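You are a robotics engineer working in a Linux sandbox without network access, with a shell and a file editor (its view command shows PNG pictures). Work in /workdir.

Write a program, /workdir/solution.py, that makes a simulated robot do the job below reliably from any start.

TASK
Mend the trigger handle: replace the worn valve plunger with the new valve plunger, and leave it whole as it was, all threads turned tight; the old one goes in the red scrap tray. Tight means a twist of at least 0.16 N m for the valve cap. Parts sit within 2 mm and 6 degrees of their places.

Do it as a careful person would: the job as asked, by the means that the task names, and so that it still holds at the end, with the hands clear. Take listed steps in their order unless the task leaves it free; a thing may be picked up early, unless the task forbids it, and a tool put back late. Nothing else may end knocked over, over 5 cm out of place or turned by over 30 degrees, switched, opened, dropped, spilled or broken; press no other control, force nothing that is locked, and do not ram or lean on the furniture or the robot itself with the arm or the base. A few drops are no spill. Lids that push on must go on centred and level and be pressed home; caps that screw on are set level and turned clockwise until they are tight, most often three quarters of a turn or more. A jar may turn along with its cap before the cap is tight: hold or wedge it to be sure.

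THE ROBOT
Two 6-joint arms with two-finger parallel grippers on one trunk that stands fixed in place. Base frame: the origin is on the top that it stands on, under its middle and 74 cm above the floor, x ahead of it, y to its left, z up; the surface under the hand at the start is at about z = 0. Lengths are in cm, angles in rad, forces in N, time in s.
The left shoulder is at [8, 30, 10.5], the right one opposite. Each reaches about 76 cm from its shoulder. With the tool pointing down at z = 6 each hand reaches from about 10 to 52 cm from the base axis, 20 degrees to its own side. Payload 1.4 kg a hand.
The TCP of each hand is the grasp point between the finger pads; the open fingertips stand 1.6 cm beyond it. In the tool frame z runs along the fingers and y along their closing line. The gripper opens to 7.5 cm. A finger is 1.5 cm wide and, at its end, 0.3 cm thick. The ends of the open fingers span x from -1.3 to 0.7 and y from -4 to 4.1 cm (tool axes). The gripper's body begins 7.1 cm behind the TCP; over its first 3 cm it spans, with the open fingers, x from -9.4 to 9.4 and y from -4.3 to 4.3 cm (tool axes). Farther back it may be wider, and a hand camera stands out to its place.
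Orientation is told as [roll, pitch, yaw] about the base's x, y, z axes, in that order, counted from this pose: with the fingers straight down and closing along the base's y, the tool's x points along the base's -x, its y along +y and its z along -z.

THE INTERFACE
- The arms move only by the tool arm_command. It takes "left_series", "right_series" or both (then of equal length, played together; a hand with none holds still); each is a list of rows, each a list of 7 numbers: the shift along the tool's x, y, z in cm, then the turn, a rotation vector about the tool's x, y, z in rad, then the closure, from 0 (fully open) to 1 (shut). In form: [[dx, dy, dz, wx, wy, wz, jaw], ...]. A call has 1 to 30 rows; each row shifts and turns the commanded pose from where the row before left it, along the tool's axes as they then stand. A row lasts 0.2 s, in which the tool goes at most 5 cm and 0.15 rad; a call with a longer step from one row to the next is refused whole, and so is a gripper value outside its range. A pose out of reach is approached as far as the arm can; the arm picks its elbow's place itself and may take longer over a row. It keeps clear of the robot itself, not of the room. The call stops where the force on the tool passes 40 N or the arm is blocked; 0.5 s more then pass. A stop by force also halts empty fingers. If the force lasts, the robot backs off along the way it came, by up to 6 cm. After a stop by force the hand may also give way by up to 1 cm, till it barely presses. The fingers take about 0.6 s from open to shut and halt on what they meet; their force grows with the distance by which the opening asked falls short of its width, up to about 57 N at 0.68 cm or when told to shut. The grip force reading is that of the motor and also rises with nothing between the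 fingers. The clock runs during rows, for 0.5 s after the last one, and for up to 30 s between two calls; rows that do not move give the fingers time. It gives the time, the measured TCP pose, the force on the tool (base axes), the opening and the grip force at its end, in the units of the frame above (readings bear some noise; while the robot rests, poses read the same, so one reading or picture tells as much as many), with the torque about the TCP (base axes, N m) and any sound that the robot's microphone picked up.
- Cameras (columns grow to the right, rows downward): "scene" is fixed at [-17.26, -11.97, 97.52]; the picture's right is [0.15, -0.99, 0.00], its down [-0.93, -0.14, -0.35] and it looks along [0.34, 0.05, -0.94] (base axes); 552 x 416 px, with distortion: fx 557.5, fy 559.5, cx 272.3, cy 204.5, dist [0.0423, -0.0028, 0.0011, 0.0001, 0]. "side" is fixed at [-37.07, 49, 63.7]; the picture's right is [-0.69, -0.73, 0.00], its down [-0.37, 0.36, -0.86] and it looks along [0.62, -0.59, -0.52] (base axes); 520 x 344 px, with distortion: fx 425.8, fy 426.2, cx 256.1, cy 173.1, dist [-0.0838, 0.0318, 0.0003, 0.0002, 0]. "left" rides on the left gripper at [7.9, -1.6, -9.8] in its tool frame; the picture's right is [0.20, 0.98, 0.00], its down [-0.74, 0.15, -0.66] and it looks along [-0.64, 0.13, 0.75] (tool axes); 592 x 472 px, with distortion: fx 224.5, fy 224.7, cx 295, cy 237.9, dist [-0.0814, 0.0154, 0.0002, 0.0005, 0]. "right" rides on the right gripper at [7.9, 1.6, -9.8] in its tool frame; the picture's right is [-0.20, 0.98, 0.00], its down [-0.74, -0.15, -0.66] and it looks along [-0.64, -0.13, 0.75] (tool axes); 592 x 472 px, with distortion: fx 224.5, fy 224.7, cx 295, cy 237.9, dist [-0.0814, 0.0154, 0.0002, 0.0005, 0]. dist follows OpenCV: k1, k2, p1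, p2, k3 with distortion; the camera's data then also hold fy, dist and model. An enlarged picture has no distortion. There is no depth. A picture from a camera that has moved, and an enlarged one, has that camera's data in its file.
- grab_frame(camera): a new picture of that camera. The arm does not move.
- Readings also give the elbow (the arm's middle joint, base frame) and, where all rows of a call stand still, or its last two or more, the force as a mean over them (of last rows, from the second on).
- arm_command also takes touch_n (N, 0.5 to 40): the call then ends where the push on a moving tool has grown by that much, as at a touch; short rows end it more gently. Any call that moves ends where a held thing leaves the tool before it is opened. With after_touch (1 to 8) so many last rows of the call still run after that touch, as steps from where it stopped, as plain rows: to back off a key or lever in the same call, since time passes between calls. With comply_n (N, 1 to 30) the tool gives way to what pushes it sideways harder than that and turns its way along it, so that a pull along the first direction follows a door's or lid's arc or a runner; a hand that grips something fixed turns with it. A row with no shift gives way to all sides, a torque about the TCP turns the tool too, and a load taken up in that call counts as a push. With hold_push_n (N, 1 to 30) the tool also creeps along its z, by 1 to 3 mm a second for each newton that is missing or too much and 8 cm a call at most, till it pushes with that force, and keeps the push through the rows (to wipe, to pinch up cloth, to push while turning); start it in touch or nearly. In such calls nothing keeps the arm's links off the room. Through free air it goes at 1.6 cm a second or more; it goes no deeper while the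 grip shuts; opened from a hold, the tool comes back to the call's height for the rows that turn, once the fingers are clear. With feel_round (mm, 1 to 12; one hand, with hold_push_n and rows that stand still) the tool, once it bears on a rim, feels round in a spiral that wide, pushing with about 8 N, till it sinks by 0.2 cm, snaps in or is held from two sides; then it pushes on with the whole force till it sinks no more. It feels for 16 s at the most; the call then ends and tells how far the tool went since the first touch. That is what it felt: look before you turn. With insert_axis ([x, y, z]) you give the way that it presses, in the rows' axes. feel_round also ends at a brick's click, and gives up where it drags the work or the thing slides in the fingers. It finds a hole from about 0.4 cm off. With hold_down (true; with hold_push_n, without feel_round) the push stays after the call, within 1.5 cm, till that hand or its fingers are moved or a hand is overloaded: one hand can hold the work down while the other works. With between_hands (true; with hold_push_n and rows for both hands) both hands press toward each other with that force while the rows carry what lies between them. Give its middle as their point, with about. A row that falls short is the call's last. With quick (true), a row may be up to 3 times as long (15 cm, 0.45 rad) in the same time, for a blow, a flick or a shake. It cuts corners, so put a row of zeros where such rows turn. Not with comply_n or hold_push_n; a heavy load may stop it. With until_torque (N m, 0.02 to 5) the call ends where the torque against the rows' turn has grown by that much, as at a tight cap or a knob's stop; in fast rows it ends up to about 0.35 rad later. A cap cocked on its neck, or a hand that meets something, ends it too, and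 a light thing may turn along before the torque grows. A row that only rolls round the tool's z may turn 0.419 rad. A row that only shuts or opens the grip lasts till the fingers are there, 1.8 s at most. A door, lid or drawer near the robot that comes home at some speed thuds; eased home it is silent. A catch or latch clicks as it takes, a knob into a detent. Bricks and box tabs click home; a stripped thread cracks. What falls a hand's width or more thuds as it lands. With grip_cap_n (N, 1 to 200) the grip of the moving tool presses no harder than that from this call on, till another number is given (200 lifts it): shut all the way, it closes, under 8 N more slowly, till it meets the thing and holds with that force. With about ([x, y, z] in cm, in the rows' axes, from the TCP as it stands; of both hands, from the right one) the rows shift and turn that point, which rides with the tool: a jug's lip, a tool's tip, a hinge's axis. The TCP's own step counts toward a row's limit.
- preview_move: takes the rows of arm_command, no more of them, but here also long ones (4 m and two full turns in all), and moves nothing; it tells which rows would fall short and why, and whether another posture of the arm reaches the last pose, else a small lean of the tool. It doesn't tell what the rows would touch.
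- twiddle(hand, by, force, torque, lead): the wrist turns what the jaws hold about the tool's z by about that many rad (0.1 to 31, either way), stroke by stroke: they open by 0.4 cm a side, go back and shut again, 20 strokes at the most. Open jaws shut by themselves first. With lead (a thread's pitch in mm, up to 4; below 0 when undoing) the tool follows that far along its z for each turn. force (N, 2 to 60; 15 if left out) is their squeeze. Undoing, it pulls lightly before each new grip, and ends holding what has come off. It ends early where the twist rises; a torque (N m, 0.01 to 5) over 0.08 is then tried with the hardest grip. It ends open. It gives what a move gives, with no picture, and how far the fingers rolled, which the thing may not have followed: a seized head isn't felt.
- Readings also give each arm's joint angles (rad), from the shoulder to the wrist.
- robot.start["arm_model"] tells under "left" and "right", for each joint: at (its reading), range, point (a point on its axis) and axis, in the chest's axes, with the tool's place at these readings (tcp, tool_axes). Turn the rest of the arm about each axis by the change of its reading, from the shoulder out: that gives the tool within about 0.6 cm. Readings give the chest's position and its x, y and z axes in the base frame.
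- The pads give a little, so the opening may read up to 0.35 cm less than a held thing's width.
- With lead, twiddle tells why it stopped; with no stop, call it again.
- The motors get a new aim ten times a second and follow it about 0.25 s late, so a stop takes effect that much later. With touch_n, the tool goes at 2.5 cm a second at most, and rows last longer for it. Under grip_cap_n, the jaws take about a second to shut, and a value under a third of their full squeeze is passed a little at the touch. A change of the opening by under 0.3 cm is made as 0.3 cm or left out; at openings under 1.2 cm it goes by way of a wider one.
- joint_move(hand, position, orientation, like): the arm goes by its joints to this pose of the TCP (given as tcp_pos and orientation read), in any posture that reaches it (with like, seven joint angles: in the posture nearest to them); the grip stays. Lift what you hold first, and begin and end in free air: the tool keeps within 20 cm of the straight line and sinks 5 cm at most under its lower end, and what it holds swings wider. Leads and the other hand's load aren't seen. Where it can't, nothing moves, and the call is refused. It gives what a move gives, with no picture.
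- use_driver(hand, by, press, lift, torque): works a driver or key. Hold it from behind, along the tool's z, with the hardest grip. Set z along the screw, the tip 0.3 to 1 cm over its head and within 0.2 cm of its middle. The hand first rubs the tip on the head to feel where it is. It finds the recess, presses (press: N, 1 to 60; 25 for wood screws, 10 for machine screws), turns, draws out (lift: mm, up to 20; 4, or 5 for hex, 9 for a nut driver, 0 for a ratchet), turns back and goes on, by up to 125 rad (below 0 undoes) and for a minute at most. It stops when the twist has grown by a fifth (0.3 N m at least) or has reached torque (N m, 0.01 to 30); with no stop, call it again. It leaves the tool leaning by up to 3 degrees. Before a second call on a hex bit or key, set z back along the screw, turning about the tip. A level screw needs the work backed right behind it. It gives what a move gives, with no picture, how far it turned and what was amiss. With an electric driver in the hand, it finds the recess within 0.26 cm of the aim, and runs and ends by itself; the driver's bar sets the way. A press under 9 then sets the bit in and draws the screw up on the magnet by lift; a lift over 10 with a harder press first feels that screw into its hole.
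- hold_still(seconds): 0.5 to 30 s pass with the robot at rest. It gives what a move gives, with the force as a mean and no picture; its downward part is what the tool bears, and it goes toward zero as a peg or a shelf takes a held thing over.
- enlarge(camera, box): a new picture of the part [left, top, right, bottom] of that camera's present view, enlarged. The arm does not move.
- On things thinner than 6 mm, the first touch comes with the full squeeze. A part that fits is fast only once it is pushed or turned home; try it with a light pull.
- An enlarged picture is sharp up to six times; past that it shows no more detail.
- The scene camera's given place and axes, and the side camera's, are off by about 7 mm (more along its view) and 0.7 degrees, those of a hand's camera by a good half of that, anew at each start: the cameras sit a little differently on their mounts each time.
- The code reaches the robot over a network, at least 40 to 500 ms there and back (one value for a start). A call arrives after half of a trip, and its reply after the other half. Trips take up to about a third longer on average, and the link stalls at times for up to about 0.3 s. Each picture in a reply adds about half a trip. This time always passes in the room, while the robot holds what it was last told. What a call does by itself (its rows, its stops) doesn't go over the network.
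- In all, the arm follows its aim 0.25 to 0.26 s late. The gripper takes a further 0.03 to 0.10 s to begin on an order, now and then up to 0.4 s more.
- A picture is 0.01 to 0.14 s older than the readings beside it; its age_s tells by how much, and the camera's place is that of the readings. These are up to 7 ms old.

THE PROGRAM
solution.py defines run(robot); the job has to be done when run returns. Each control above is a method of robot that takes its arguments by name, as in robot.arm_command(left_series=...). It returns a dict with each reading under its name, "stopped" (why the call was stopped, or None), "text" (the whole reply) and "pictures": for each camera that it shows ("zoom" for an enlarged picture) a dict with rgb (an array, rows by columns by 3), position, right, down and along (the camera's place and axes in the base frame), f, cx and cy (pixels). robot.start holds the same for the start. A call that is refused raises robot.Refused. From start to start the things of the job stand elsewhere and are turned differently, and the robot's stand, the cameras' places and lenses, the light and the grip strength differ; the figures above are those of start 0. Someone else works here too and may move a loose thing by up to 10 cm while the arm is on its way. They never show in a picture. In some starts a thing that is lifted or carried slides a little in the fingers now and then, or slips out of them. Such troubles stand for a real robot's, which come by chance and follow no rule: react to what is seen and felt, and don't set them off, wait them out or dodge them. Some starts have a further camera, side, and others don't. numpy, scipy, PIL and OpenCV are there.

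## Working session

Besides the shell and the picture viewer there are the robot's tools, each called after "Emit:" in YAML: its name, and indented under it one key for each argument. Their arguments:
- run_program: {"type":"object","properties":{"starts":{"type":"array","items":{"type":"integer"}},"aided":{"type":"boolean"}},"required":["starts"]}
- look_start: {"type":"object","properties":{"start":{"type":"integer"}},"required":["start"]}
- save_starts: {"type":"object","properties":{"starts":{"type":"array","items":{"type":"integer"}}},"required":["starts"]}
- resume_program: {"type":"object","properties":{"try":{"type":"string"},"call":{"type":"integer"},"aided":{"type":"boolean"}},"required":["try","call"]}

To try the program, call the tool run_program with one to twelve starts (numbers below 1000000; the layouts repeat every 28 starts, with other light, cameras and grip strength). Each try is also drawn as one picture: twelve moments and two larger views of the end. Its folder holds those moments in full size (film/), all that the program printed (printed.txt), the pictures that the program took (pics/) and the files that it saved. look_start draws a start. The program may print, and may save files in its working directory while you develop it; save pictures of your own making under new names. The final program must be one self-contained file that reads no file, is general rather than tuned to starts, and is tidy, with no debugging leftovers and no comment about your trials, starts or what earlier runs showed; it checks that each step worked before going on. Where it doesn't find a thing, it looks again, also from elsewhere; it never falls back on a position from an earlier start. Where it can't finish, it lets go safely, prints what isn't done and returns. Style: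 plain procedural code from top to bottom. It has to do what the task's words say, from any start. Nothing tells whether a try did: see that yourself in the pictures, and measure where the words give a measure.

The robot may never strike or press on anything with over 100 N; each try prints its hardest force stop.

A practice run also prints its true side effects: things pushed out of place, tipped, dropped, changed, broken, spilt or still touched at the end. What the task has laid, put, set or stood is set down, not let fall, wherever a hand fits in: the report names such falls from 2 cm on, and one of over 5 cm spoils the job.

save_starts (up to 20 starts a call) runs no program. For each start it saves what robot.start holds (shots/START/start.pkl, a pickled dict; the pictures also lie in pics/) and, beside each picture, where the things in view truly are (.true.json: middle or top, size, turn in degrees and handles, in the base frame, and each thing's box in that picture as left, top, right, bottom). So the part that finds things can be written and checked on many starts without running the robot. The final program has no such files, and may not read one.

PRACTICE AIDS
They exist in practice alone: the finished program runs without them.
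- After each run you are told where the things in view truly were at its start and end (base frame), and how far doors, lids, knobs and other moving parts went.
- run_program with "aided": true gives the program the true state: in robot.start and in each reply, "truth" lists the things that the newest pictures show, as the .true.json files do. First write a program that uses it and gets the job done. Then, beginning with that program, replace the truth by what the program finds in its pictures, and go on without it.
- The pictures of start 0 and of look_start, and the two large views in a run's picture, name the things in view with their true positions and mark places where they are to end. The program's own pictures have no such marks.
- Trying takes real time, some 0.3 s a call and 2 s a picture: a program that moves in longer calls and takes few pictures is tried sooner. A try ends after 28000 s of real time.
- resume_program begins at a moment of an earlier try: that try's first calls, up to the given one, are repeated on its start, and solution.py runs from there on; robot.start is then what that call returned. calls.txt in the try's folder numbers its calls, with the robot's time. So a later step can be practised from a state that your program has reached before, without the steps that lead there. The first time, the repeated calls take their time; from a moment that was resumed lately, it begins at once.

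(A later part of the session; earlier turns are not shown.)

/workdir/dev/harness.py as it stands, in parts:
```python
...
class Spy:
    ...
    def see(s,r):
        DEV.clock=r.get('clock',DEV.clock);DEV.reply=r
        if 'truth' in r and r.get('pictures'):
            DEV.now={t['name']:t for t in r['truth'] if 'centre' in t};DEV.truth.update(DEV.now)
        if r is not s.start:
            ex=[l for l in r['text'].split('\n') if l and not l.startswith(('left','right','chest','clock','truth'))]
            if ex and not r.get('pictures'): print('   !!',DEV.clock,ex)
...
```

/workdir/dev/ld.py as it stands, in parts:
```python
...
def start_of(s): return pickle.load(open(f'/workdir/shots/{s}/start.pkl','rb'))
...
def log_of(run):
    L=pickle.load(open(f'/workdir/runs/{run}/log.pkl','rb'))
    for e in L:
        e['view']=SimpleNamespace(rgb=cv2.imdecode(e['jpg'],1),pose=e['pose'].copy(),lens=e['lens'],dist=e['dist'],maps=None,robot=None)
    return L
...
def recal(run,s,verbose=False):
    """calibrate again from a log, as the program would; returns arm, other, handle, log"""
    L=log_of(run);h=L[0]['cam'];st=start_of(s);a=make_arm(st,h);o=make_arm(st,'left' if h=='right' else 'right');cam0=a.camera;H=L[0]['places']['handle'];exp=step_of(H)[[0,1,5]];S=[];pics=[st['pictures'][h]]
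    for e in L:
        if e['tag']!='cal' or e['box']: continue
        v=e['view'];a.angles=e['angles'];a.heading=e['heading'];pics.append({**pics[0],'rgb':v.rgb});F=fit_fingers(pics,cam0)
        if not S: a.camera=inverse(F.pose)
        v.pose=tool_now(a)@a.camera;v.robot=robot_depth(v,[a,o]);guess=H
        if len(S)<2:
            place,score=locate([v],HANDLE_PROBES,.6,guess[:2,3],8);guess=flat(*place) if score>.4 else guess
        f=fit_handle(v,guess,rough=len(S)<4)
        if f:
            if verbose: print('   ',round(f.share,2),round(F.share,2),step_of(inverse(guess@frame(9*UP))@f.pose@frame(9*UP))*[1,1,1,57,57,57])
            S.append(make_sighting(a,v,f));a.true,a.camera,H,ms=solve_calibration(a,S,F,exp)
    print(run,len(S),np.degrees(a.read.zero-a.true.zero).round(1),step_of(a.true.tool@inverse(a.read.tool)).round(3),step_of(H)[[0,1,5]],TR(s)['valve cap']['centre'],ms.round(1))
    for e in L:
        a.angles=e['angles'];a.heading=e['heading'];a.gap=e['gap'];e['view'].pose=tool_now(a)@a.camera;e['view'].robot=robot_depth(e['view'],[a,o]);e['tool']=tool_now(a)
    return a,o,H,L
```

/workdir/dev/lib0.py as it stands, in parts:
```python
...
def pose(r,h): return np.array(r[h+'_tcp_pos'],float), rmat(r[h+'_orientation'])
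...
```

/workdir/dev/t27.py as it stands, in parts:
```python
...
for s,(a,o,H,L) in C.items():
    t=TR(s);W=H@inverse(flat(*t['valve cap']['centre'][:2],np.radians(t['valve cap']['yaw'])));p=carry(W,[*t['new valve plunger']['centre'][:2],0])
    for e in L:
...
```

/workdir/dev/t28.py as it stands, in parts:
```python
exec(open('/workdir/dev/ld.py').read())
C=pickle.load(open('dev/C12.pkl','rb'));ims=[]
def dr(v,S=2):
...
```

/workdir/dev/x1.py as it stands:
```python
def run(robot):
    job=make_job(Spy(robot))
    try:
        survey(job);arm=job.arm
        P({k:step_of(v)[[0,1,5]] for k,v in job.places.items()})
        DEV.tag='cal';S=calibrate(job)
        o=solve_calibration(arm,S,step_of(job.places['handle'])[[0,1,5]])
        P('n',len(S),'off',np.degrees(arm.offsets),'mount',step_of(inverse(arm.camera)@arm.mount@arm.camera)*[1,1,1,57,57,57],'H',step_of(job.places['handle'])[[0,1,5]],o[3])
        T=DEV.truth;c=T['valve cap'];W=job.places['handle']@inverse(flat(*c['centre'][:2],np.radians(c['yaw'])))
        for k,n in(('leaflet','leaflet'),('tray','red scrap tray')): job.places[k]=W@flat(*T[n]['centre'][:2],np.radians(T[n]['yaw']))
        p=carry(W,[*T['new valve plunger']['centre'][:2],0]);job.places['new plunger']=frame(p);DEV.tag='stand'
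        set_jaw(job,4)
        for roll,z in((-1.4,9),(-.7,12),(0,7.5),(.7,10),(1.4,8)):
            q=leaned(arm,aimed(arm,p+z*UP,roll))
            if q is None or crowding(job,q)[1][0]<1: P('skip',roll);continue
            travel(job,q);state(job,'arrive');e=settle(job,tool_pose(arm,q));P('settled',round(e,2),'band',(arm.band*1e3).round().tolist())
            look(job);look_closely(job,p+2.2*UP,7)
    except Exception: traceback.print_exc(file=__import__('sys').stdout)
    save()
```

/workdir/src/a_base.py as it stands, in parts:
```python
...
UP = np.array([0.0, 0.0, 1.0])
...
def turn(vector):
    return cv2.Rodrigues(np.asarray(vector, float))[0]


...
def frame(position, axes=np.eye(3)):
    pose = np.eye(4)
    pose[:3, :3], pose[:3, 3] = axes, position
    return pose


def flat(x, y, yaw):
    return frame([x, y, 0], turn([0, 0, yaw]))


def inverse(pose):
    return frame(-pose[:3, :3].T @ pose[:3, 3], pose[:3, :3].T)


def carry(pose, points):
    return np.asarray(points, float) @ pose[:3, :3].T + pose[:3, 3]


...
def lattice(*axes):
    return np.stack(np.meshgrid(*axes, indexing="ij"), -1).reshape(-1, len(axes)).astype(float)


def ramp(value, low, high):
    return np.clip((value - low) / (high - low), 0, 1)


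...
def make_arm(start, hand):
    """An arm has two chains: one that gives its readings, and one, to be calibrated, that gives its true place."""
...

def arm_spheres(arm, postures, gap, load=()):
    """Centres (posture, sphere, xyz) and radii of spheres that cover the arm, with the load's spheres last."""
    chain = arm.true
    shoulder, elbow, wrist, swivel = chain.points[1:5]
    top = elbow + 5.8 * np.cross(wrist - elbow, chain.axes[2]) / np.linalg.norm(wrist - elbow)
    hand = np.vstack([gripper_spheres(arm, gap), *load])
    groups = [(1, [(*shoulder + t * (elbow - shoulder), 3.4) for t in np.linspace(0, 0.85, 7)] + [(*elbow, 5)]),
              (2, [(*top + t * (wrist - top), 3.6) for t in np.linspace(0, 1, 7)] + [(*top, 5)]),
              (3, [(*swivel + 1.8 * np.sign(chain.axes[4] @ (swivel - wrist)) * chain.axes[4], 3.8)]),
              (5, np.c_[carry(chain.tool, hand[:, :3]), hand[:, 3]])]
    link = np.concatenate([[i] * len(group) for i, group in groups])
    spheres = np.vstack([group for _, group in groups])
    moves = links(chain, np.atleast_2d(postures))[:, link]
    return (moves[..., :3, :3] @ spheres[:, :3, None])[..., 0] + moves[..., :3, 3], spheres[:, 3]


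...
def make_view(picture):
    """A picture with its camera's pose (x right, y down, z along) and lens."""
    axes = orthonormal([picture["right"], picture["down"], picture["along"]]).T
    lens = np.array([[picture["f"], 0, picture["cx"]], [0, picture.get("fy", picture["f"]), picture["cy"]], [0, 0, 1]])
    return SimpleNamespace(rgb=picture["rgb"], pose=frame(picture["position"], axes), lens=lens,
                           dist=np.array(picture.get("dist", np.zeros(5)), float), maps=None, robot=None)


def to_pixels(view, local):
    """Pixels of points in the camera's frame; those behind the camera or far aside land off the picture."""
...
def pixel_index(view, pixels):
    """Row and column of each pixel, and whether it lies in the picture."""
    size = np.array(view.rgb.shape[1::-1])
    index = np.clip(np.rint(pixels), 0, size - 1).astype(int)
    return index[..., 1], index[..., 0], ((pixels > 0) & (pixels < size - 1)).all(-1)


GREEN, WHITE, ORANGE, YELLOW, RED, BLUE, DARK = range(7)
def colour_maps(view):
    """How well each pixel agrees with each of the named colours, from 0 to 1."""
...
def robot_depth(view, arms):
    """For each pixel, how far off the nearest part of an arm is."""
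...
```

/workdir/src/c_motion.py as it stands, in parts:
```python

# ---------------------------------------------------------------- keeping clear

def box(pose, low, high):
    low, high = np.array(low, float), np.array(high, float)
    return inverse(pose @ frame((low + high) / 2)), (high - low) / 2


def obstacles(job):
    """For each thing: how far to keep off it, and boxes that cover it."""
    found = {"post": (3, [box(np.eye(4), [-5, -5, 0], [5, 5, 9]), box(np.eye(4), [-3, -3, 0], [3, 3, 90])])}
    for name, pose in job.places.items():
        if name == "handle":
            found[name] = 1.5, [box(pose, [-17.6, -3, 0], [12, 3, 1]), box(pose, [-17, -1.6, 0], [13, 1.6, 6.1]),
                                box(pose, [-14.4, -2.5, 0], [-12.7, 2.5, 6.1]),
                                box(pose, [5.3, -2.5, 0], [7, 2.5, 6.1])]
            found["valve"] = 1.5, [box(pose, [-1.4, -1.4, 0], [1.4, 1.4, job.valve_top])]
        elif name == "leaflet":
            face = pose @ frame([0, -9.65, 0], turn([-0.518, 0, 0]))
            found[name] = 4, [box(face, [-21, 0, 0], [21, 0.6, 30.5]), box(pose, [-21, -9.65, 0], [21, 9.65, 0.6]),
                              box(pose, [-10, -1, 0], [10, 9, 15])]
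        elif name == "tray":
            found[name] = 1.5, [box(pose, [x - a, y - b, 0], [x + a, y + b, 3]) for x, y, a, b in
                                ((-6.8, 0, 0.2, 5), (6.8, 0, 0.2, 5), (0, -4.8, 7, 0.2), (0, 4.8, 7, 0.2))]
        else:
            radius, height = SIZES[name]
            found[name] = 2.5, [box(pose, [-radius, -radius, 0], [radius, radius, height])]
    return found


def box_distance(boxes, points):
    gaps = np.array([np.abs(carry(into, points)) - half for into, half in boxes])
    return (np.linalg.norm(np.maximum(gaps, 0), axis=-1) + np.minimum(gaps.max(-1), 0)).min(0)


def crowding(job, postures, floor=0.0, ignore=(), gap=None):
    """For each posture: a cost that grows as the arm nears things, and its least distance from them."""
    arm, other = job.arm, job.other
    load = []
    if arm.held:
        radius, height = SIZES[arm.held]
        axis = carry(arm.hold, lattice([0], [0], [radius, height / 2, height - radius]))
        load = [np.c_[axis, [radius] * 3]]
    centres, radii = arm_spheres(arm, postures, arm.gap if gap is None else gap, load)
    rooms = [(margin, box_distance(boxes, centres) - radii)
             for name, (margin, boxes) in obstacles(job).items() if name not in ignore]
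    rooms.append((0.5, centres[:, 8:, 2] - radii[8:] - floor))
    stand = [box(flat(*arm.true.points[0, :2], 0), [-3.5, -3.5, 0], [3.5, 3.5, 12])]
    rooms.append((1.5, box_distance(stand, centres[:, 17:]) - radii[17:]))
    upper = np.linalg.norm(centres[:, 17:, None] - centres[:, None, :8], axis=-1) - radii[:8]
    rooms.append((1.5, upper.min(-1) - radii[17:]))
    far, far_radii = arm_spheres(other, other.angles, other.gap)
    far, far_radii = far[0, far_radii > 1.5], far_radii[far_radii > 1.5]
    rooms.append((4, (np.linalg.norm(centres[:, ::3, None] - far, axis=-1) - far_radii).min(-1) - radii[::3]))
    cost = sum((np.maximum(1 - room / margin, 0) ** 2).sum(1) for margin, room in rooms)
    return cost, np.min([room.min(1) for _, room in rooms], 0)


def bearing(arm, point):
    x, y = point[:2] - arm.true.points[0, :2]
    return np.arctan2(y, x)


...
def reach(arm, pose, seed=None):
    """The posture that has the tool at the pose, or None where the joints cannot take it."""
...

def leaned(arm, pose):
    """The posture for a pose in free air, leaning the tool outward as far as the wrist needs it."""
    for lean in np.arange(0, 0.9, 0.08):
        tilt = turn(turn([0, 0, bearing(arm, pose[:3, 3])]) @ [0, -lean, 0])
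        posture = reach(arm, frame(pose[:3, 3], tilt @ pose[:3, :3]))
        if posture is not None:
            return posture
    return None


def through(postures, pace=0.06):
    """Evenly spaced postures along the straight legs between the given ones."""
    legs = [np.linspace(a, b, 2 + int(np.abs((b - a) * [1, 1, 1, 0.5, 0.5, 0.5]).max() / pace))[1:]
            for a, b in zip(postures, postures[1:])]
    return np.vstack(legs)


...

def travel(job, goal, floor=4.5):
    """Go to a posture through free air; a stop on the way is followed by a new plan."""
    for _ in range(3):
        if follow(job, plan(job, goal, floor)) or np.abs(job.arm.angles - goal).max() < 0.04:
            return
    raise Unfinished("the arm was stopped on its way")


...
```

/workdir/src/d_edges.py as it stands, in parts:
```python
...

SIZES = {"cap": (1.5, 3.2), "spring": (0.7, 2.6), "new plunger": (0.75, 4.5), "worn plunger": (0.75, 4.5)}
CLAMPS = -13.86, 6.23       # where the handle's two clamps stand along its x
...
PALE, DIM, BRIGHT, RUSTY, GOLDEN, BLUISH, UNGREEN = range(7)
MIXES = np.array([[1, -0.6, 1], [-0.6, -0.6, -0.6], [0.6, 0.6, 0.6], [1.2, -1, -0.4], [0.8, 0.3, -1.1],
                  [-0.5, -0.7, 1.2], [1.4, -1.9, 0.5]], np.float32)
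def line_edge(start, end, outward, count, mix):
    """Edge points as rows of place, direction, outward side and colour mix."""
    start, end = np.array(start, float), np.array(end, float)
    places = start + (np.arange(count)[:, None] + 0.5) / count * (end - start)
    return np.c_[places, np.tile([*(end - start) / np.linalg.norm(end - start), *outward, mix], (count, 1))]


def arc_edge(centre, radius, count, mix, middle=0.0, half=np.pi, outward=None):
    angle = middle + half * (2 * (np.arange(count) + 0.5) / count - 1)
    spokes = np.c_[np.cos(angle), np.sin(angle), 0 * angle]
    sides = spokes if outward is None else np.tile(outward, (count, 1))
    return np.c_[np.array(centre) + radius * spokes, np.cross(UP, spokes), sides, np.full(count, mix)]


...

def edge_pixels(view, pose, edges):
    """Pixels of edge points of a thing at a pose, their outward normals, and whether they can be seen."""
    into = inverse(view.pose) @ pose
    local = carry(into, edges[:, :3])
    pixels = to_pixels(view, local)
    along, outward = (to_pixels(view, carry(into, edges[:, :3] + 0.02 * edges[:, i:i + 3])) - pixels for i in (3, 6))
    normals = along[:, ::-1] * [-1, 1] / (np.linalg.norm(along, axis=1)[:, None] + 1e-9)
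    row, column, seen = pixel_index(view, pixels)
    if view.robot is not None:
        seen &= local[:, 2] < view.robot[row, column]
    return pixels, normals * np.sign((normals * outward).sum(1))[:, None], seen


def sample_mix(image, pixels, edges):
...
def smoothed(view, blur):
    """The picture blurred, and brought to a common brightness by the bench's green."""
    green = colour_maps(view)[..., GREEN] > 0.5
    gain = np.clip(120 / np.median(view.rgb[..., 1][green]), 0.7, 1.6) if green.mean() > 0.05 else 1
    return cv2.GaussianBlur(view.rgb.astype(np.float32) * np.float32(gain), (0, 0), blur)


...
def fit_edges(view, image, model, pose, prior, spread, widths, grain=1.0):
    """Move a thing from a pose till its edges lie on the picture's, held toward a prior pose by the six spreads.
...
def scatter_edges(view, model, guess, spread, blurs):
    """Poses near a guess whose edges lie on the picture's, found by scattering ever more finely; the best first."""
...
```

View /workdir/dev/m.png

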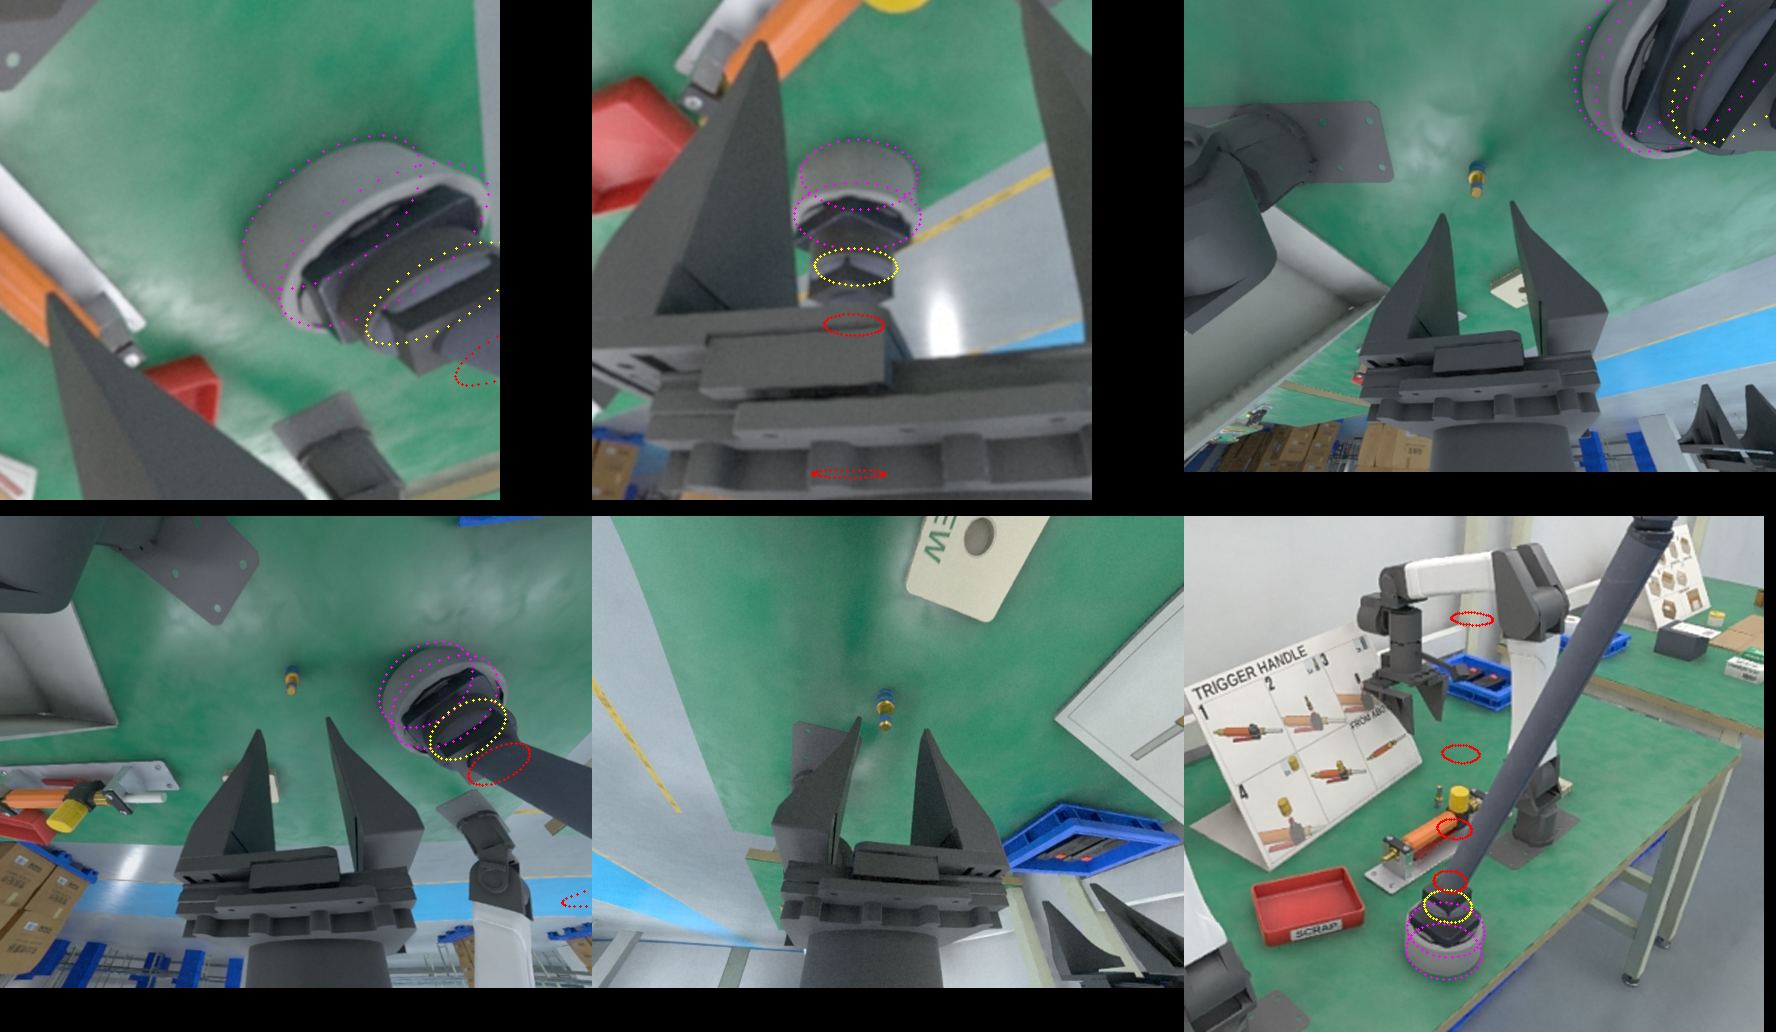

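```bash
cd /workdir && python - <<'E'
s=open('src/c_motion.py').read()
s=s.replace('''    found = {"post": (3, [box(np.eye(4), [-5, -5, 0], [5, 5, 9]), box(np.eye(4), [-3, -3, 0], [3, 3, 90])])}
''','''    foot = [box(flat(0, 0, yaw), [-5, -2.2, 0], [5, 2.2, 4.2]) for yaw in (0, 1.05, 2.1)]
    found = {"foot": (1.5, foot), "post": (5, [box(np.eye(4), [-3, -3, 0], [3, 3, 11]),
                                               box(frame(11 * UP, turn([0, -0.35, 0])), [-2, -2, 0], [2, 2, 80])])}
''')
s=s.replace("box(pose, [-17.6, -3, 0], [12, 3, 1]), box(pose, [-17, -1.6, 0], [13, 1.6, 6.1]),\n                                box(pose, [-14.4, -2.5, 0], [-12.7, 2.5, 6.1]),\n                                box(pose, [5.3, -2.5, 0], [7, 2.5, 6.1])]",
"box(pose, [-17.9, -3, 0], [12.2, 3, 1]), box(pose, [-17.3, -1.6, 0], [13.2, 1.6, 6.1]),\n                                *(box(pose, [x - 0.8, -2.5, 0], [x + 0.8, 2.5, 6.1]) for x in CLAMPS)]")
a=s.index("def crowding(");b=s.index("def bearing(")
s=s[:a]+'''def crowding(job, postures, floor=LOW, ignore=(), gap=None):
    """For each posture: a cost that grows as the arm nears things, and its least distance from them.

    Only the fingers and their load may go below the height of low things, down to the floor.
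    """
    arm, other = job.arm, job.other
    load = []
    if arm.held:
        radius, height = SIZES[arm.held]
        axis = carry(arm.hold, lattice([0], [0], [radius, height / 2, height - radius]))
        load = [np.c_[axis, [radius] * 3]]
    centres, radii = arm_spheres(arm, postures, arm.gap if gap is None else gap, load)
    rooms = [(margin, box_distance(boxes, centres) - radii)
             for name, (margin, boxes) in obstacles(job).items() if name not in ignore]
    heights = centres[..., 2] - radii
    rooms += [(0.5, heights[:, HAND.start:FINGERS.start] - LOW), (0.5, heights[:, FINGERS] - floor)]
    stand = [box(flat(*arm.true.points[0, :2], 0), [-3.5, -3.5, 0], [3.5, 3.5, 12])]
    rooms.append((1.5, box_distance(stand, centres[:, HAND]) - radii[HAND]))
    upper = np.linalg.norm(centres[:, HAND, None] - centres[:, None, UPPER_ARM], axis=-1) - radii[UPPER_ARM]
    rooms.append((1.5, upper.min(-1) - radii[HAND]))
    far, far_radii = arm_spheres(other, other.angles, other.gap)
    far, far_radii = far[0, far_radii > 1.5], far_radii[far_radii > 1.5]
    big = radii > 1.5
    rooms.append((8, (np.linalg.norm(centres[:, big, None] - far, axis=-1) - far_radii).min(-1) - radii[big]))
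    cost = sum((np.maximum(1 - room / margin, 0) ** 2).sum(1) for margin, room in rooms)
    return cost, np.min([room.min(1) for _, room in rooms], 0)


'''+s[b:]
s=s.replace('''# ---------------------------------------------------------------- keeping clear
''','''# ---------------------------------------------------------------- keeping clear

LOW = 4.5       # things on the bench that are not looked for are no higher than this

''')
a=s.index("def leaned(");b=s.index("def through(")
s=s[:a]+'''def leaned(arm, pose, pivot=(0, 0, 0), seed=None):
    """The posture for a pose, with the tool leaning outward about one of its points as far as the wrist needs."""
    about, across = frame(carry(pose, pivot)), turn([0, 0, bearing(arm, pose[:3, 3])]) @ [0, -1, 0]
    for lean in 0.01 * np.arange(11) ** 2:
        posture = reach(arm, about @ frame([0, 0, 0], turn(lean * across)) @ inverse(about) @ pose, seed)
        if posture is not None:
            return posture
    return None


'''+s[b:]
s=s.replace("def travel(job, goal, floor=4.5)","def travel(job, goal, floor=LOW)")
open('src/c_motion.py','w').write(s)
s=open('src/a_base.py').read()
s=s.replace('''def arm_spheres(''','''UPPER_ARM, HAND, FINGERS = slice(0, 8), slice(17, None), slice(30, None)     # among the spheres of an arm


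def arm_spheres(''').replace("maps=None, robot=None)","maps=None, robot=None, grip=None)")
open('src/a_base.py','w').write(s)
s=open('src/d_edges.py').read()
s=s.replace('''def edge_pixels(''','''def part_edges(name, eye):
    """The edges of a round part, upright over its origin, that an eye at this place in its frame can see."""
    toward = np.arctan2(eye[1], eye[0])
    if name.endswith("plunger"):
        ring, metal = (BLUISH, GOLDEN) if name == "new plunger" else (BRIGHT, RUSTY)
        edges = [arc_edge(2.14 * UP, 0.74, 36, metal, toward, 2.1), arc_edge(4.4 * UP, 0.46, 30, metal)]
        for low, high, radius in ((0.39, 0.77, 0.745), (1.38, 1.76, 0.745), (3.63, 4.14, 0.46)):
            edges += [arc_edge(low * UP, radius, 20, ring, toward, 1.25, -UP),
                      arc_edge(high * UP, radius, 14, ring, toward, 0.8, UP)]
        return np.vstack(edges)
    (radius, height), mix = SIZES[name], GOLDEN if name == "cap" else UNGREEN
    half = np.arccos(min(radius / np.hypot(*eye[:2]), 0.95))
    edges = [arc_edge(0.12 * UP, 0.98 * radius, 40, mix, toward, half - 0.1),
             arc_edge((height - 0.06) * UP, 0.975 * radius, 50, mix, toward + np.pi, 1.6)]
    for side in (toward - half, toward + half):
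        outward = turn([0, 0, side])[:, 0]
        edges.append(line_edge(radius * outward + 0.2 * UP, radius * outward + (height - 0.3) * UP, outward, 12, mix))
    return np.vstack(edges)


def behind_fingers(view, points):
    """Which points, given in the camera's frame, the fingers of its own hand hide."""
    camera, gap = view.grip
    x, y, z = np.moveaxis(carry(camera, points[:, None] * np.arange(0.6, 1, 0.008)[:, None]), 2, 0)
    rise, beside = 1.7 - z, np.abs(y) - gap / 2
    return ((rise > 0) & (beside > 0) & (beside < 0.4 + 0.2 * rise) & (x < 1) & (x > -0.8 - 0.7 * rise)).any(1)


def edge_pixels(''')
s=s.replace('''        seen &= local[:, 2] < view.robot[row, column]
    return pixels,''','''        seen &= local[:, 2] < view.robot[row, column]
    if view.grip is not None:
        seen &= ~behind_fingers(view, local)
    return pixels,''')
s+='''

def fit_part(view, name, guess, spread, lowest=0.0):
    """A part's pose in an enlarged view, near a guess, or None. Edges below the lowest height are left out."""
    def model(eye):
        edges = part_edges(name, eye)
        return edges[edges[:, 2] > lowest]

    image, spread = smoothed(view, 1.2), np.array([*spread, 0.01])
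    best = max((fit_edges(view, image, model, trial, guess, spread, (5, 3, 2), 2.5 if name == "spring" else 1.5)
                for trial in [guess, *scatter_edges(view, model, guess, spread, (12, 8, 5, 3))]),
               key=lambda fit: fit.fitting)
    return best if best.share > 0.5 and best.fitting > 30 else None
'''
open('src/d_edges.py','w').write(s)
E
cat > src/f_find.py <<'E'


# ---------------------------------------------------------------- finding the small parts

CELL = 0.25
BENCH_X, BENCH_Y = np.arange(-10, 76, CELL), np.arange(-76, 76, CELL)
BENCH = lattice(BENCH_X, BENCH_Y, [0]).reshape(len(BENCH_X), len(BENCH_Y), 3)


def laid_flat(view, height):
    """For each cell of the bench at a height: its row and column in the view, and whether that shows it well."""
    local = carry(inverse(view.pose), BENCH + height * UP)
    row, column, seen = pixel_index(view, to_pixels(view, local))
    steep = np.linalg.norm(local, axis=-1) < 2.4 * (view.pose[2, 3] - height)
    return row, column, seen & steep & (local[..., 2] < view.robot[row, column])


def disc(radius):
    return cv2.getStructuringElement(cv2.MORPH_ELLIPSE, (2 * int(radius / CELL) + 1,) * 2)


def specks(job, view, name):
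    """Small things in a view that stand out from the green bench: how like the part each is, and its place."""
    radius, height = SIZES[name]
    row, column, seen = laid_flat(view, height / 2)
    colours = smoothed(view, 0.6)[row, column]
    green = (colour_maps(view)[row, column, GREEN] > 0.3) & seen
    tint = np.clip(colours @ MIXES[UNGREEN] / 2 + 128, 0, 255).astype(np.uint8)
    around = cv2.medianBlur(tint, int(4 * (radius + 0.5) / CELL) | 1)
    excess = (tint.astype(np.float32) - around) * seen
    _, labels, sizes, _ = cv2.connectedComponentsWithStats(
        cv2.morphologyEx((excess > 14).astype(np.uint8), cv2.MORPH_CLOSE, disc(0.6)))
    known = [box for other, (_, boxes) in obstacles(job).items() if other != name for box in boxes]
    shares = sizes[:, cv2.CC_STAT_AREA] * CELL ** 2 / (2 * radius * height)
    found = []
    for label in np.flatnonzero((shares > 0.12) & (shares < 2.5) & (sizes[:, 2:4].max(1) * CELL < 2.5 * height)):
        speck = labels == label
        place = BENCH[speck].mean(0)
        if box_distance(known, place + UP) < 0.5:
            continue
        rim = cv2.dilate(speck.astype(np.uint8), disc(2.5)) > cv2.dilate(speck.astype(np.uint8), disc(1))
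        gold = np.percentile(colours[speck] @ [1, 0, -1], 85)
        hue = ramp(-gold, -25, -10) if name == "spring" else ramp(gold, -5, 60 if name == "cap" else 30)
        likeness = ramp(green[rim & seen].mean(), 0.5, 0.95) * ramp(excess[speck].max(), 14, 35) * hue
        if likeness > 0.1:
            found.append((likeness * ramp(shares[label], 0, 0.5), place))
    return found
E
sed -i 's/maps=None,robot=None)/maps=None,robot=None,grip=None)/' dev/ld.py
cat > dev/t29.py <<'E'
exec(open('/workdir/dev/ld.py').read())
def job_of(s):
    st=start_of(s);T=TR(s);job=SimpleNamespace(arm=make_arm(st,'right'),other=make_arm(st,'left'),valve_top=9.3,places={})
    for k,n in(('handle','valve cap'),('leaflet','leaflet'),('tray','red scrap tray')): job.places[k]=flat(*T[n]['centre'][:2],np.radians(T[n]['yaw']))
    return job,st,np.array(T['new valve plunger']['centre'][:2])
def rep(F,p):
    ok=[round(float(a),2) for a,q in F if np.linalg.norm(q[:2]-p)<3.5];return f"{ok}"+''.join(f" x{a:.2f}({q[0]:.0f},{q[1]:.0f})" for a,q in F if np.linalg.norm(q[:2]-p)>=3.5)
t0=time.time()
for s in range(40):
    job,st,p=job_of(s);o=[]
    for c in('scene','side'):
        v=make_view(st['pictures'][c]);v.robot=robot_depth(v,[job.arm,job.other]);o.append(rep(specks(job,v,'new plunger'),p))
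    print(s,*o,sep=' | ')
print(time.time()-t0)
C=pickle.load(open('dev/C12.pkl','rb'))
for s,(a,o,H,L) in C.items():
    job,st,p=job_of(s);print(s,*[rep(specks(job,e['view'],'new plunger'),p) for e in L if not e['box']],sep=' | ')
E
python dev/t29.py
```

```text
0 | [1.0] x0.32(9,-46) x0.31(13,-46) | [0.32] x0.32(9,-46) x0.22(21,2) x0.28(23,-30) x0.27(25,11)
1 | [0.45] x0.10(9,-43) x0.08(14,-42) x0.29(16,3) x0.09(16,-47) x0.13(42,-50) x0.08(46,36) x0.19(60,27) | [0.63] x0.19(-9,14) x0.11(20,-9) x0.27(23,-28) x0.19(37,1) x0.12(55,1)
2 | [] x0.20(21,41) x0.26(46,59) x0.10(51,8) | [0.9] x0.10(-9,44) x0.06(9,1) x0.04(10,-6) x0.37(14,-6) x0.03(21,16)
3 | [1.0] x0.30(7,44) x0.18(8,-6) x0.04(8,-0) x0.25(13,-6) x0.11(13,-0) x0.27(16,44) | [0.49] x0.13(11,1)
4 | [1.0] x0.25(11,8) x0.09(44,-3) | [] x0.22(-7,44) x0.31(13,6) x0.11(12,-48) x0.29(18,-49) x0.25(22,1) x0.19(27,12) x0.10(29,-32)
5 | [0.72] x0.16(10,41) x0.35(10,-8) x0.19(10,-2) x0.37(15,-8) x0.35(15,-2) x0.24(17,6) x0.27(20,18) x0.16(36,9) x0.09(48,-50) x0.30(60,60) | [0.04] x0.21(10,41) x0.27(9,56) x0.06(10,-8) x0.33(14,-8) x0.17(14,-2) x0.19(17,5)
6 | [0.09, 1.0] x0.28(9,-15) x0.21(9,-9) x0.31(14,-15) | [0.96] x0.05(10,-17) x0.14(10,-10) x0.05(14,-17) x0.10(15,-11)
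7 | [1.0] x0.06(22,-5) x0.10(26,-2) x0.05(26,-10) x0.07(30,-6) | [] x0.17(24,-8) x0.13(28,-5) x0.50(63,-52)
8 | [1.0] x0.14(9,-6) x0.06(9,0) x0.16(14,-6) x0.09(14,0) | [0.24] x0.15(-10,-27) x0.12(8,-9) x0.11(8,-2) x0.35(13,-2) x0.08(13,-8) x0.11(27,-49)
9 | [1.0] x0.65(9,-45) x0.13(18,-23) | [1.0] x0.16(36,-5)
10 | [1.0] x0.13(8,-48) x0.21(13,-48) x0.32(15,5) x0.33(23,4) | [0.13]
11 | [1.0] x0.15(10,-5) x0.06(10,1) x0.20(15,-5) x0.20(15,1) | [0.3] x0.21(9,-7) x0.14(10,-1) x0.35(14,-0) x0.13(14,-7)
12 | [1.0] x0.24(21,-5) x0.26(24,-1) x0.22(25,-9) x0.24(28,-6) x0.38(68,-43) | [0.22] x0.09(21,-5) x0.08(30,-6)
13 | [0.59] x0.18(54,-26) x0.24(62,-25) | [0.06] x0.08(26,-10) x0.07(30,-7) x0.24(57,-26) x0.15(65,-39) x0.25(65,-25)
14 | [0.42] x0.31(6,52) x0.16(10,42) x0.04(11,-7) x0.28(14,56) x0.07(16,-7) x0.07(16,-1) | [] x0.19(10,-2)
15 | [1.0] x0.24(3,45) x0.05(11,-5) x0.05(16,-5) | [1.0] x0.27(5,57) x0.26(10,-7) x0.13(10,-1) x0.22(15,-7) x0.38(15,-1) x0.12(22,26)
16 | [0.98] x0.12(21,-3) x0.12(25,0) x0.12(25,-8) x0.13(29,-4) x0.29(60,-23) x0.26(61,-38) | [1.0] x0.13(24,-9) x0.22(27,-6) x0.20(58,-24) x0.43(66,-36)
17 | [0.97] x0.30(10,-6) x0.09(9,-0) x0.34(14,-6) x0.14(14,-0) | [0.75] x0.07(9,-7) x0.08(9,-0) x0.05(14,-7) x0.13(14,-0) x0.34(22,60) x0.14(43,1)
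18 | [] x0.30(30,0) x0.29(43,7) | [] x0.36(28,-3)
19 | [0.85] x0.33(14,-45) x0.29(14,-38) x0.17(42,-4) | [1.0] x0.14(9,-48) x0.09(14,-48) x0.15(14,-41) x0.12(14,3)
20 | [1.0] x0.22(9,-6) x0.06(9,-0) x0.30(11,52) x0.32(14,-6) x0.22(14,-0) x0.28(55,-6) | [0.25] x0.06(-9,-39) x0.32(9,53) x0.19(9,-6) x0.05(9,1) x0.14(14,-5) x0.23(14,1) x0.28(18,58) x0.08(20,26)
21 | [1.0] x0.39(9,-48) x0.23(14,-48) x0.21(18,12) x0.13(58,-56) x0.16(61,-3) x0.03(62,63) | [0.45] x0.10(16,-34) x0.05(19,-31)
22 | [1.0] x0.22(8,-7) x0.12(8,-1) x0.25(13,-7) x0.26(13,-1) x0.20(30,4) | [1.0] x0.23(9,-8) x0.18(9,-2) x0.36(13,-1) x0.19(13,-7) x0.23(19,24) x0.19(30,3) x0.25(47,3)
23 | [1.0] x0.04(-9,-28) x0.27(-0,52) x0.26(6,46) x0.23(8,62) x0.12(9,-4) x0.06(9,2) x0.24(14,57) x0.16(14,-4) x0.23(14,2) | [1.0] x0.27(9,-7) x0.18(9,-0) x0.27(14,-6) x0.39(14,-0) x0.24(20,27)
24 | [1.0] x0.21(13,22) x0.16(15,-37) x0.24(20,18) | [] x0.15(-9,16) x0.61(10,-46) x0.23(15,5) x0.39(24,-29) x0.11(25,-10) x0.12(42,-8)
25 | [0.92] x0.05(11,-6) x0.09(16,-6) x0.08(16,-0) x0.15(58,4) | [0.37] x0.29(-10,-22) x0.24(9,-7) x0.13(9,-0) x0.21(14,-6) x0.38(14,0)
26 | [0.96] x0.09(2,21) x0.09(1,39) x0.13(2,-37) x0.10(2,-19) x0.06(6,40) x0.11(7,-19) x0.32(14,47) x0.26(25,-10) x0.13(34,50) x0.39(56,-14) x0.38(57,35) x0.06(57,54) | [1.0] x0.21(9,-7) x0.16(9,-1) x0.24(14,-7) x0.36(14,-1) x0.09(19,26) x0.10(26,-12)
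27 | [1.0] x0.09(9,-7) x0.13(14,-7) x0.10(14,-1) | [1.0] x0.21(-10,-24) x0.15(8,-8) x0.15(9,-2) x0.17(13,-8) x0.40(14,-2) x0.11(21,27)
28 | [0.22] x0.09(14,-39) x0.19(19,3) x0.31(24,14) | [0.9] x0.16(20,-29)
29 | [0.36] x0.04(8,-43) x0.06(13,-41) x0.02(15,-46) x0.25(21,-6) x0.28(28,-1) | [0.49] x0.07(-9,28) x0.08(22,-26)
30 | [0.7] x0.13(10,-6) x0.06(10,0) x0.28(12,43) x0.19(15,-6) x0.16(56,53) x0.14(60,0) | [0.51] x0.21(9,-9) x0.25(9,-2) x0.18(14,-9) x0.14(14,-2) x0.11(28,3)
31 | [0.78] x0.33(13,55) x0.15(10,-7) x0.07(10,-1) x0.14(14,-7) x0.11(14,-1) x0.08(25,33) x0.02(47,-45) x0.31(54,6) x0.38(59,57) | [0.63] x0.26(10,45) x0.23(11,55) x0.16(10,-8) x0.12(10,-2) x0.19(15,-8) x0.30(15,-2) x0.17(21,23) x0.14(28,8) x0.12(46,6)
32 | [1.0] x0.28(11,6) x0.07(16,-40) x0.06(16,-46) x0.22(19,3) | [] x0.19(10,-45) x0.30(10,7) x0.18(15,-45) x0.23(15,-39) x0.17(18,19) x0.29(24,15)
33 | [] x0.18(10,45) x0.24(11,60) x0.08(15,1) x0.27(17,56) | [0.75] x0.35(6,55) x0.07(9,-6) x0.09(9,0) x0.18(14,0) x0.06(14,-6) x0.10(41,-10)
34 | [0.54] x0.30(9,-17) x0.18(9,-11) x0.08(14,-17) x0.39(23,31) x0.08(26,53) x0.11(39,34) x0.26(54,-21) | [0.91] x0.08(-8,50) x0.20(10,-15) x0.26(9,-9) x0.22(14,-15) x0.26(20,8) x0.27(25,44)
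35 | [1.0] x0.10(20,-6) x0.10(24,-3) x0.07(24,-11) x0.07(28,-7) | [0.9] x0.05(20,-6) x0.11(23,-2) x0.18(25,-10) x0.29(29,-7)
36 | [1.0] x0.31(8,50) x0.20(12,-7) x0.08(11,-1) x0.22(17,54) x0.28(16,-8) x0.23(16,-1) x0.22(21,44) x0.17(64,-5) | [0.96] x0.07(10,-7) x0.08(10,-1) x0.11(15,-7) x0.21(15,-1)
37 | [1.0] x0.33(11,-47) x0.15(15,-47) x0.10(15,-41) x0.21(23,14) | [] x0.08(15,-41)
38 | [1.0] x0.12(10,-47) x0.18(15,-47) x0.10(15,-41) | [] x0.16(20,-26) x0.13(37,-4) x0.08(54,-3)
39 | [0.19] x0.30(9,47) x0.25(10,60) x0.22(12,-5) x0.09(12,1) x0.31(18,60) x0.08(16,-5) x0.31(17,47) x0.17(47,47) x0.18(54,-1) x0.07(60,-43) | [0.42] x0.07(10,-8) x0.27(15,-1) x0.04(33,-49)
7.742228746414185
0 | [1.0] x0.15(19,-16) | [1.0] | [1.0] | [0.55] x0.20(10,-17) | [1.0] x0.04(23,-11) | [1.0] x0.17(17,16) x0.51(20,-19) | [] x0.50(22,-19) | [0.87] x0.08(19,-22) | [1.0] x0.41(20,-19) | [1.0] x0.38(10,-45) x0.07(14,-46) x0.11(14,-38) | [1.0] x0.31(10,-46) x0.21(14,-46) x0.12(14,-39) | [1.0] x0.33(19,-2) | [1.0] x0.12(10,-13) | [1.0] x0.04(6,-12) x0.28(18,-1)
5 | [0.04, 0.43] x0.12(4,-18) x0.30(8,21) x0.10(9,-18) x0.34(10,-6) x0.13(10,1) x0.34(16,6) x0.05(18,11) x0.23(19,18) | [] x0.07(8,20) x0.36(14,-6) x0.32(14,0) x0.11(19,12) x0.14(19,36) x0.54(20,19) x0.11(23,48) x0.18(34,11) | [0.44] x0.09(3,20) x0.35(10,-6) x0.35(14,-6) x0.30(14,0) x0.10(16,6) x0.54(23,20) x0.20(33,11) | [] x0.12(4,20) x0.34(19,22) x0.20(34,11) | [0.29, 0.06] x0.10(10,1) x0.27(14,0) x0.28(14,-6) x0.05(17,45) x0.20(19,36) x0.04(19,12) x0.56(20,19) x0.10(23,11) x0.09(23,47) x0.16(34,11) | [0.06] x0.03(-0,20) x0.18(10,1) x0.41(15,-6) x0.09(15,1) x0.30(15,6) x0.04(18,15) x0.12(35,12) | [] x0.04(2,17) x0.10(9,21) x0.32(15,-6) x0.18(15,5) | [0.24] x0.12(10,1) x0.12(11,16) x0.16(14,6) | [] x0.07(5,21) x0.34(14,-6) x0.29(15,6) x0.09(34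,12)
12 | [] x0.16(24,-3) x0.06(25,-11) x0.11(28,-8) x0.53(43,-21) | [] x0.06(20,-6) x0.06(25,-12) x0.62(44,-16) x0.20(60,-33) | [1.0] x0.10(29,-8) x0.07(44,-20) x1.00(60,-33) | [] | [] x0.22(61,-37) | [] | [1.0] x0.14(23,-10) x0.10(28,-7) | [1.0] x0.05(23,-11)
18 | [0.17] x0.24(45,24) x0.04(52,38) x0.26(58,43) | [0.71] x0.14(49,34) x0.22(58,42) x0.40(61,39) | [0.46] x0.05(41,32) x0.32(58,42) | [0.74] x0.29(38,29) x0.04(61,38) | [0.55] x0.10(19,36) x0.25(42,9) x0.11(49,34) x0.26(58,42) x0.29(61,39) | [0.84] x0.54(44,21) x0.14(52,38) x0.18(56,35) x0.22(58,43) x0.37(61,39) | [0.79] x0.37(27,10) x0.60(43,17) x0.09(52,39) x0.19(56,35) x0.21(57,43) x0.32(61,40) | [0.72] x0.13(12,23) x0.41(41,19) x0.58(56,35) | [0.83] x0.48(43,21) x0.15(52,38) x0.17(56,35) x0.27(57,43) x0.33(61,39) | [1.0] x0.21(53,39) x0.31(57,36) x0.42(60,41) | [0.89] x0.09(40,13) x0.19(53,38) x0.25(56,35) x0.24(58,43) x0.32(61,39) | [0.87] x0.06(44,49) x0.08(53,38) x0.08(56,35) x0.21(58,43) | [0.99] x0.10(56,34) x0.19(61,39)
22 | [0.66] x0.11(4,-18) x0.11(8,-18) x0.36(10,-6) x0.28(18,35) x0.09(18,11) x0.12(29,6) | [0.72] x0.45(13,-6) x0.32(14,1) x0.11(18,12) x0.13(19,36) x0.14(29,5) x0.15(29,44) | [0.54] x0.09(3,20) x0.37(9,-6) x0.14(9,1) x0.39(13,-6) x0.34(13,0) x0.26(16,6) x0.34(22,22) x0.13(29,43) | [1.0] x0.12(4,20) x0.23(19,23) x0.17(29,5) x0.06(29,43) | [0.64] x0.11(9,1) x0.26(14,1) x0.20(14,-6) x0.17(18,37) x0.03(20,21) x0.11(29,44) | [1.0] x0.22(10,2) x0.40(14,-5) x0.28(14,1) x0.31(15,6) x0.12(30,6) | [1.0] x0.34(14,-5) x0.19(14,5) x0.09(30,6) | [1.0] x0.18(10,1) x0.08(11,17) x0.05(13,6) x0.08(30,5) | [1.0] x0.30(14,-6) x0.10(14,1) x0.30(15,6) | [1.0] x0.54(6,16) x0.28(14,-6) x0.15(15,2) | [0.96] x0.10(6,21) x0.37(10,-6) x0.28(10,1) x0.14(10,17) x0.32(14,6) x0.05(14,2) x0.20(30,5) | [1.0] x0.04(11,2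) x0.25(14,5) | [1.0] x0.04(29,42) x0.13(30,5) | [1.0]
26 | [0.87] x0.31(9,-5) x0.09(9,2) x0.33(14,-6) x0.11(14,1) x0.51(20,17) x0.56(22,42) | [] x0.37(14,-6) x0.21(14,1) x0.54(20,19) | [1.0] x0.29(9,-6) x0.08(9,1) x0.23(13,0) x0.34(14,-6) x0.04(22,20) | [] x0.10(19,23) | [] x0.13(9,1) x0.17(14,1) x0.33(14,-6) x0.54(20,20) | [0.47] x0.18(14,-6) x0.06(14,2) | [] x0.27(14,-5) | [] x0.13(10,2) x0.06(10,17) | [] x0.22(14,-6) | [1.0] x0.16(9,-6) x0.30(14,-6) | [1.0] x0.22(9,-7) x0.29(14,-7) x0.31(14,-1) | [1.0] x0.14(9,-7) x0.22(14,-7) x0.33(14,-1)
```

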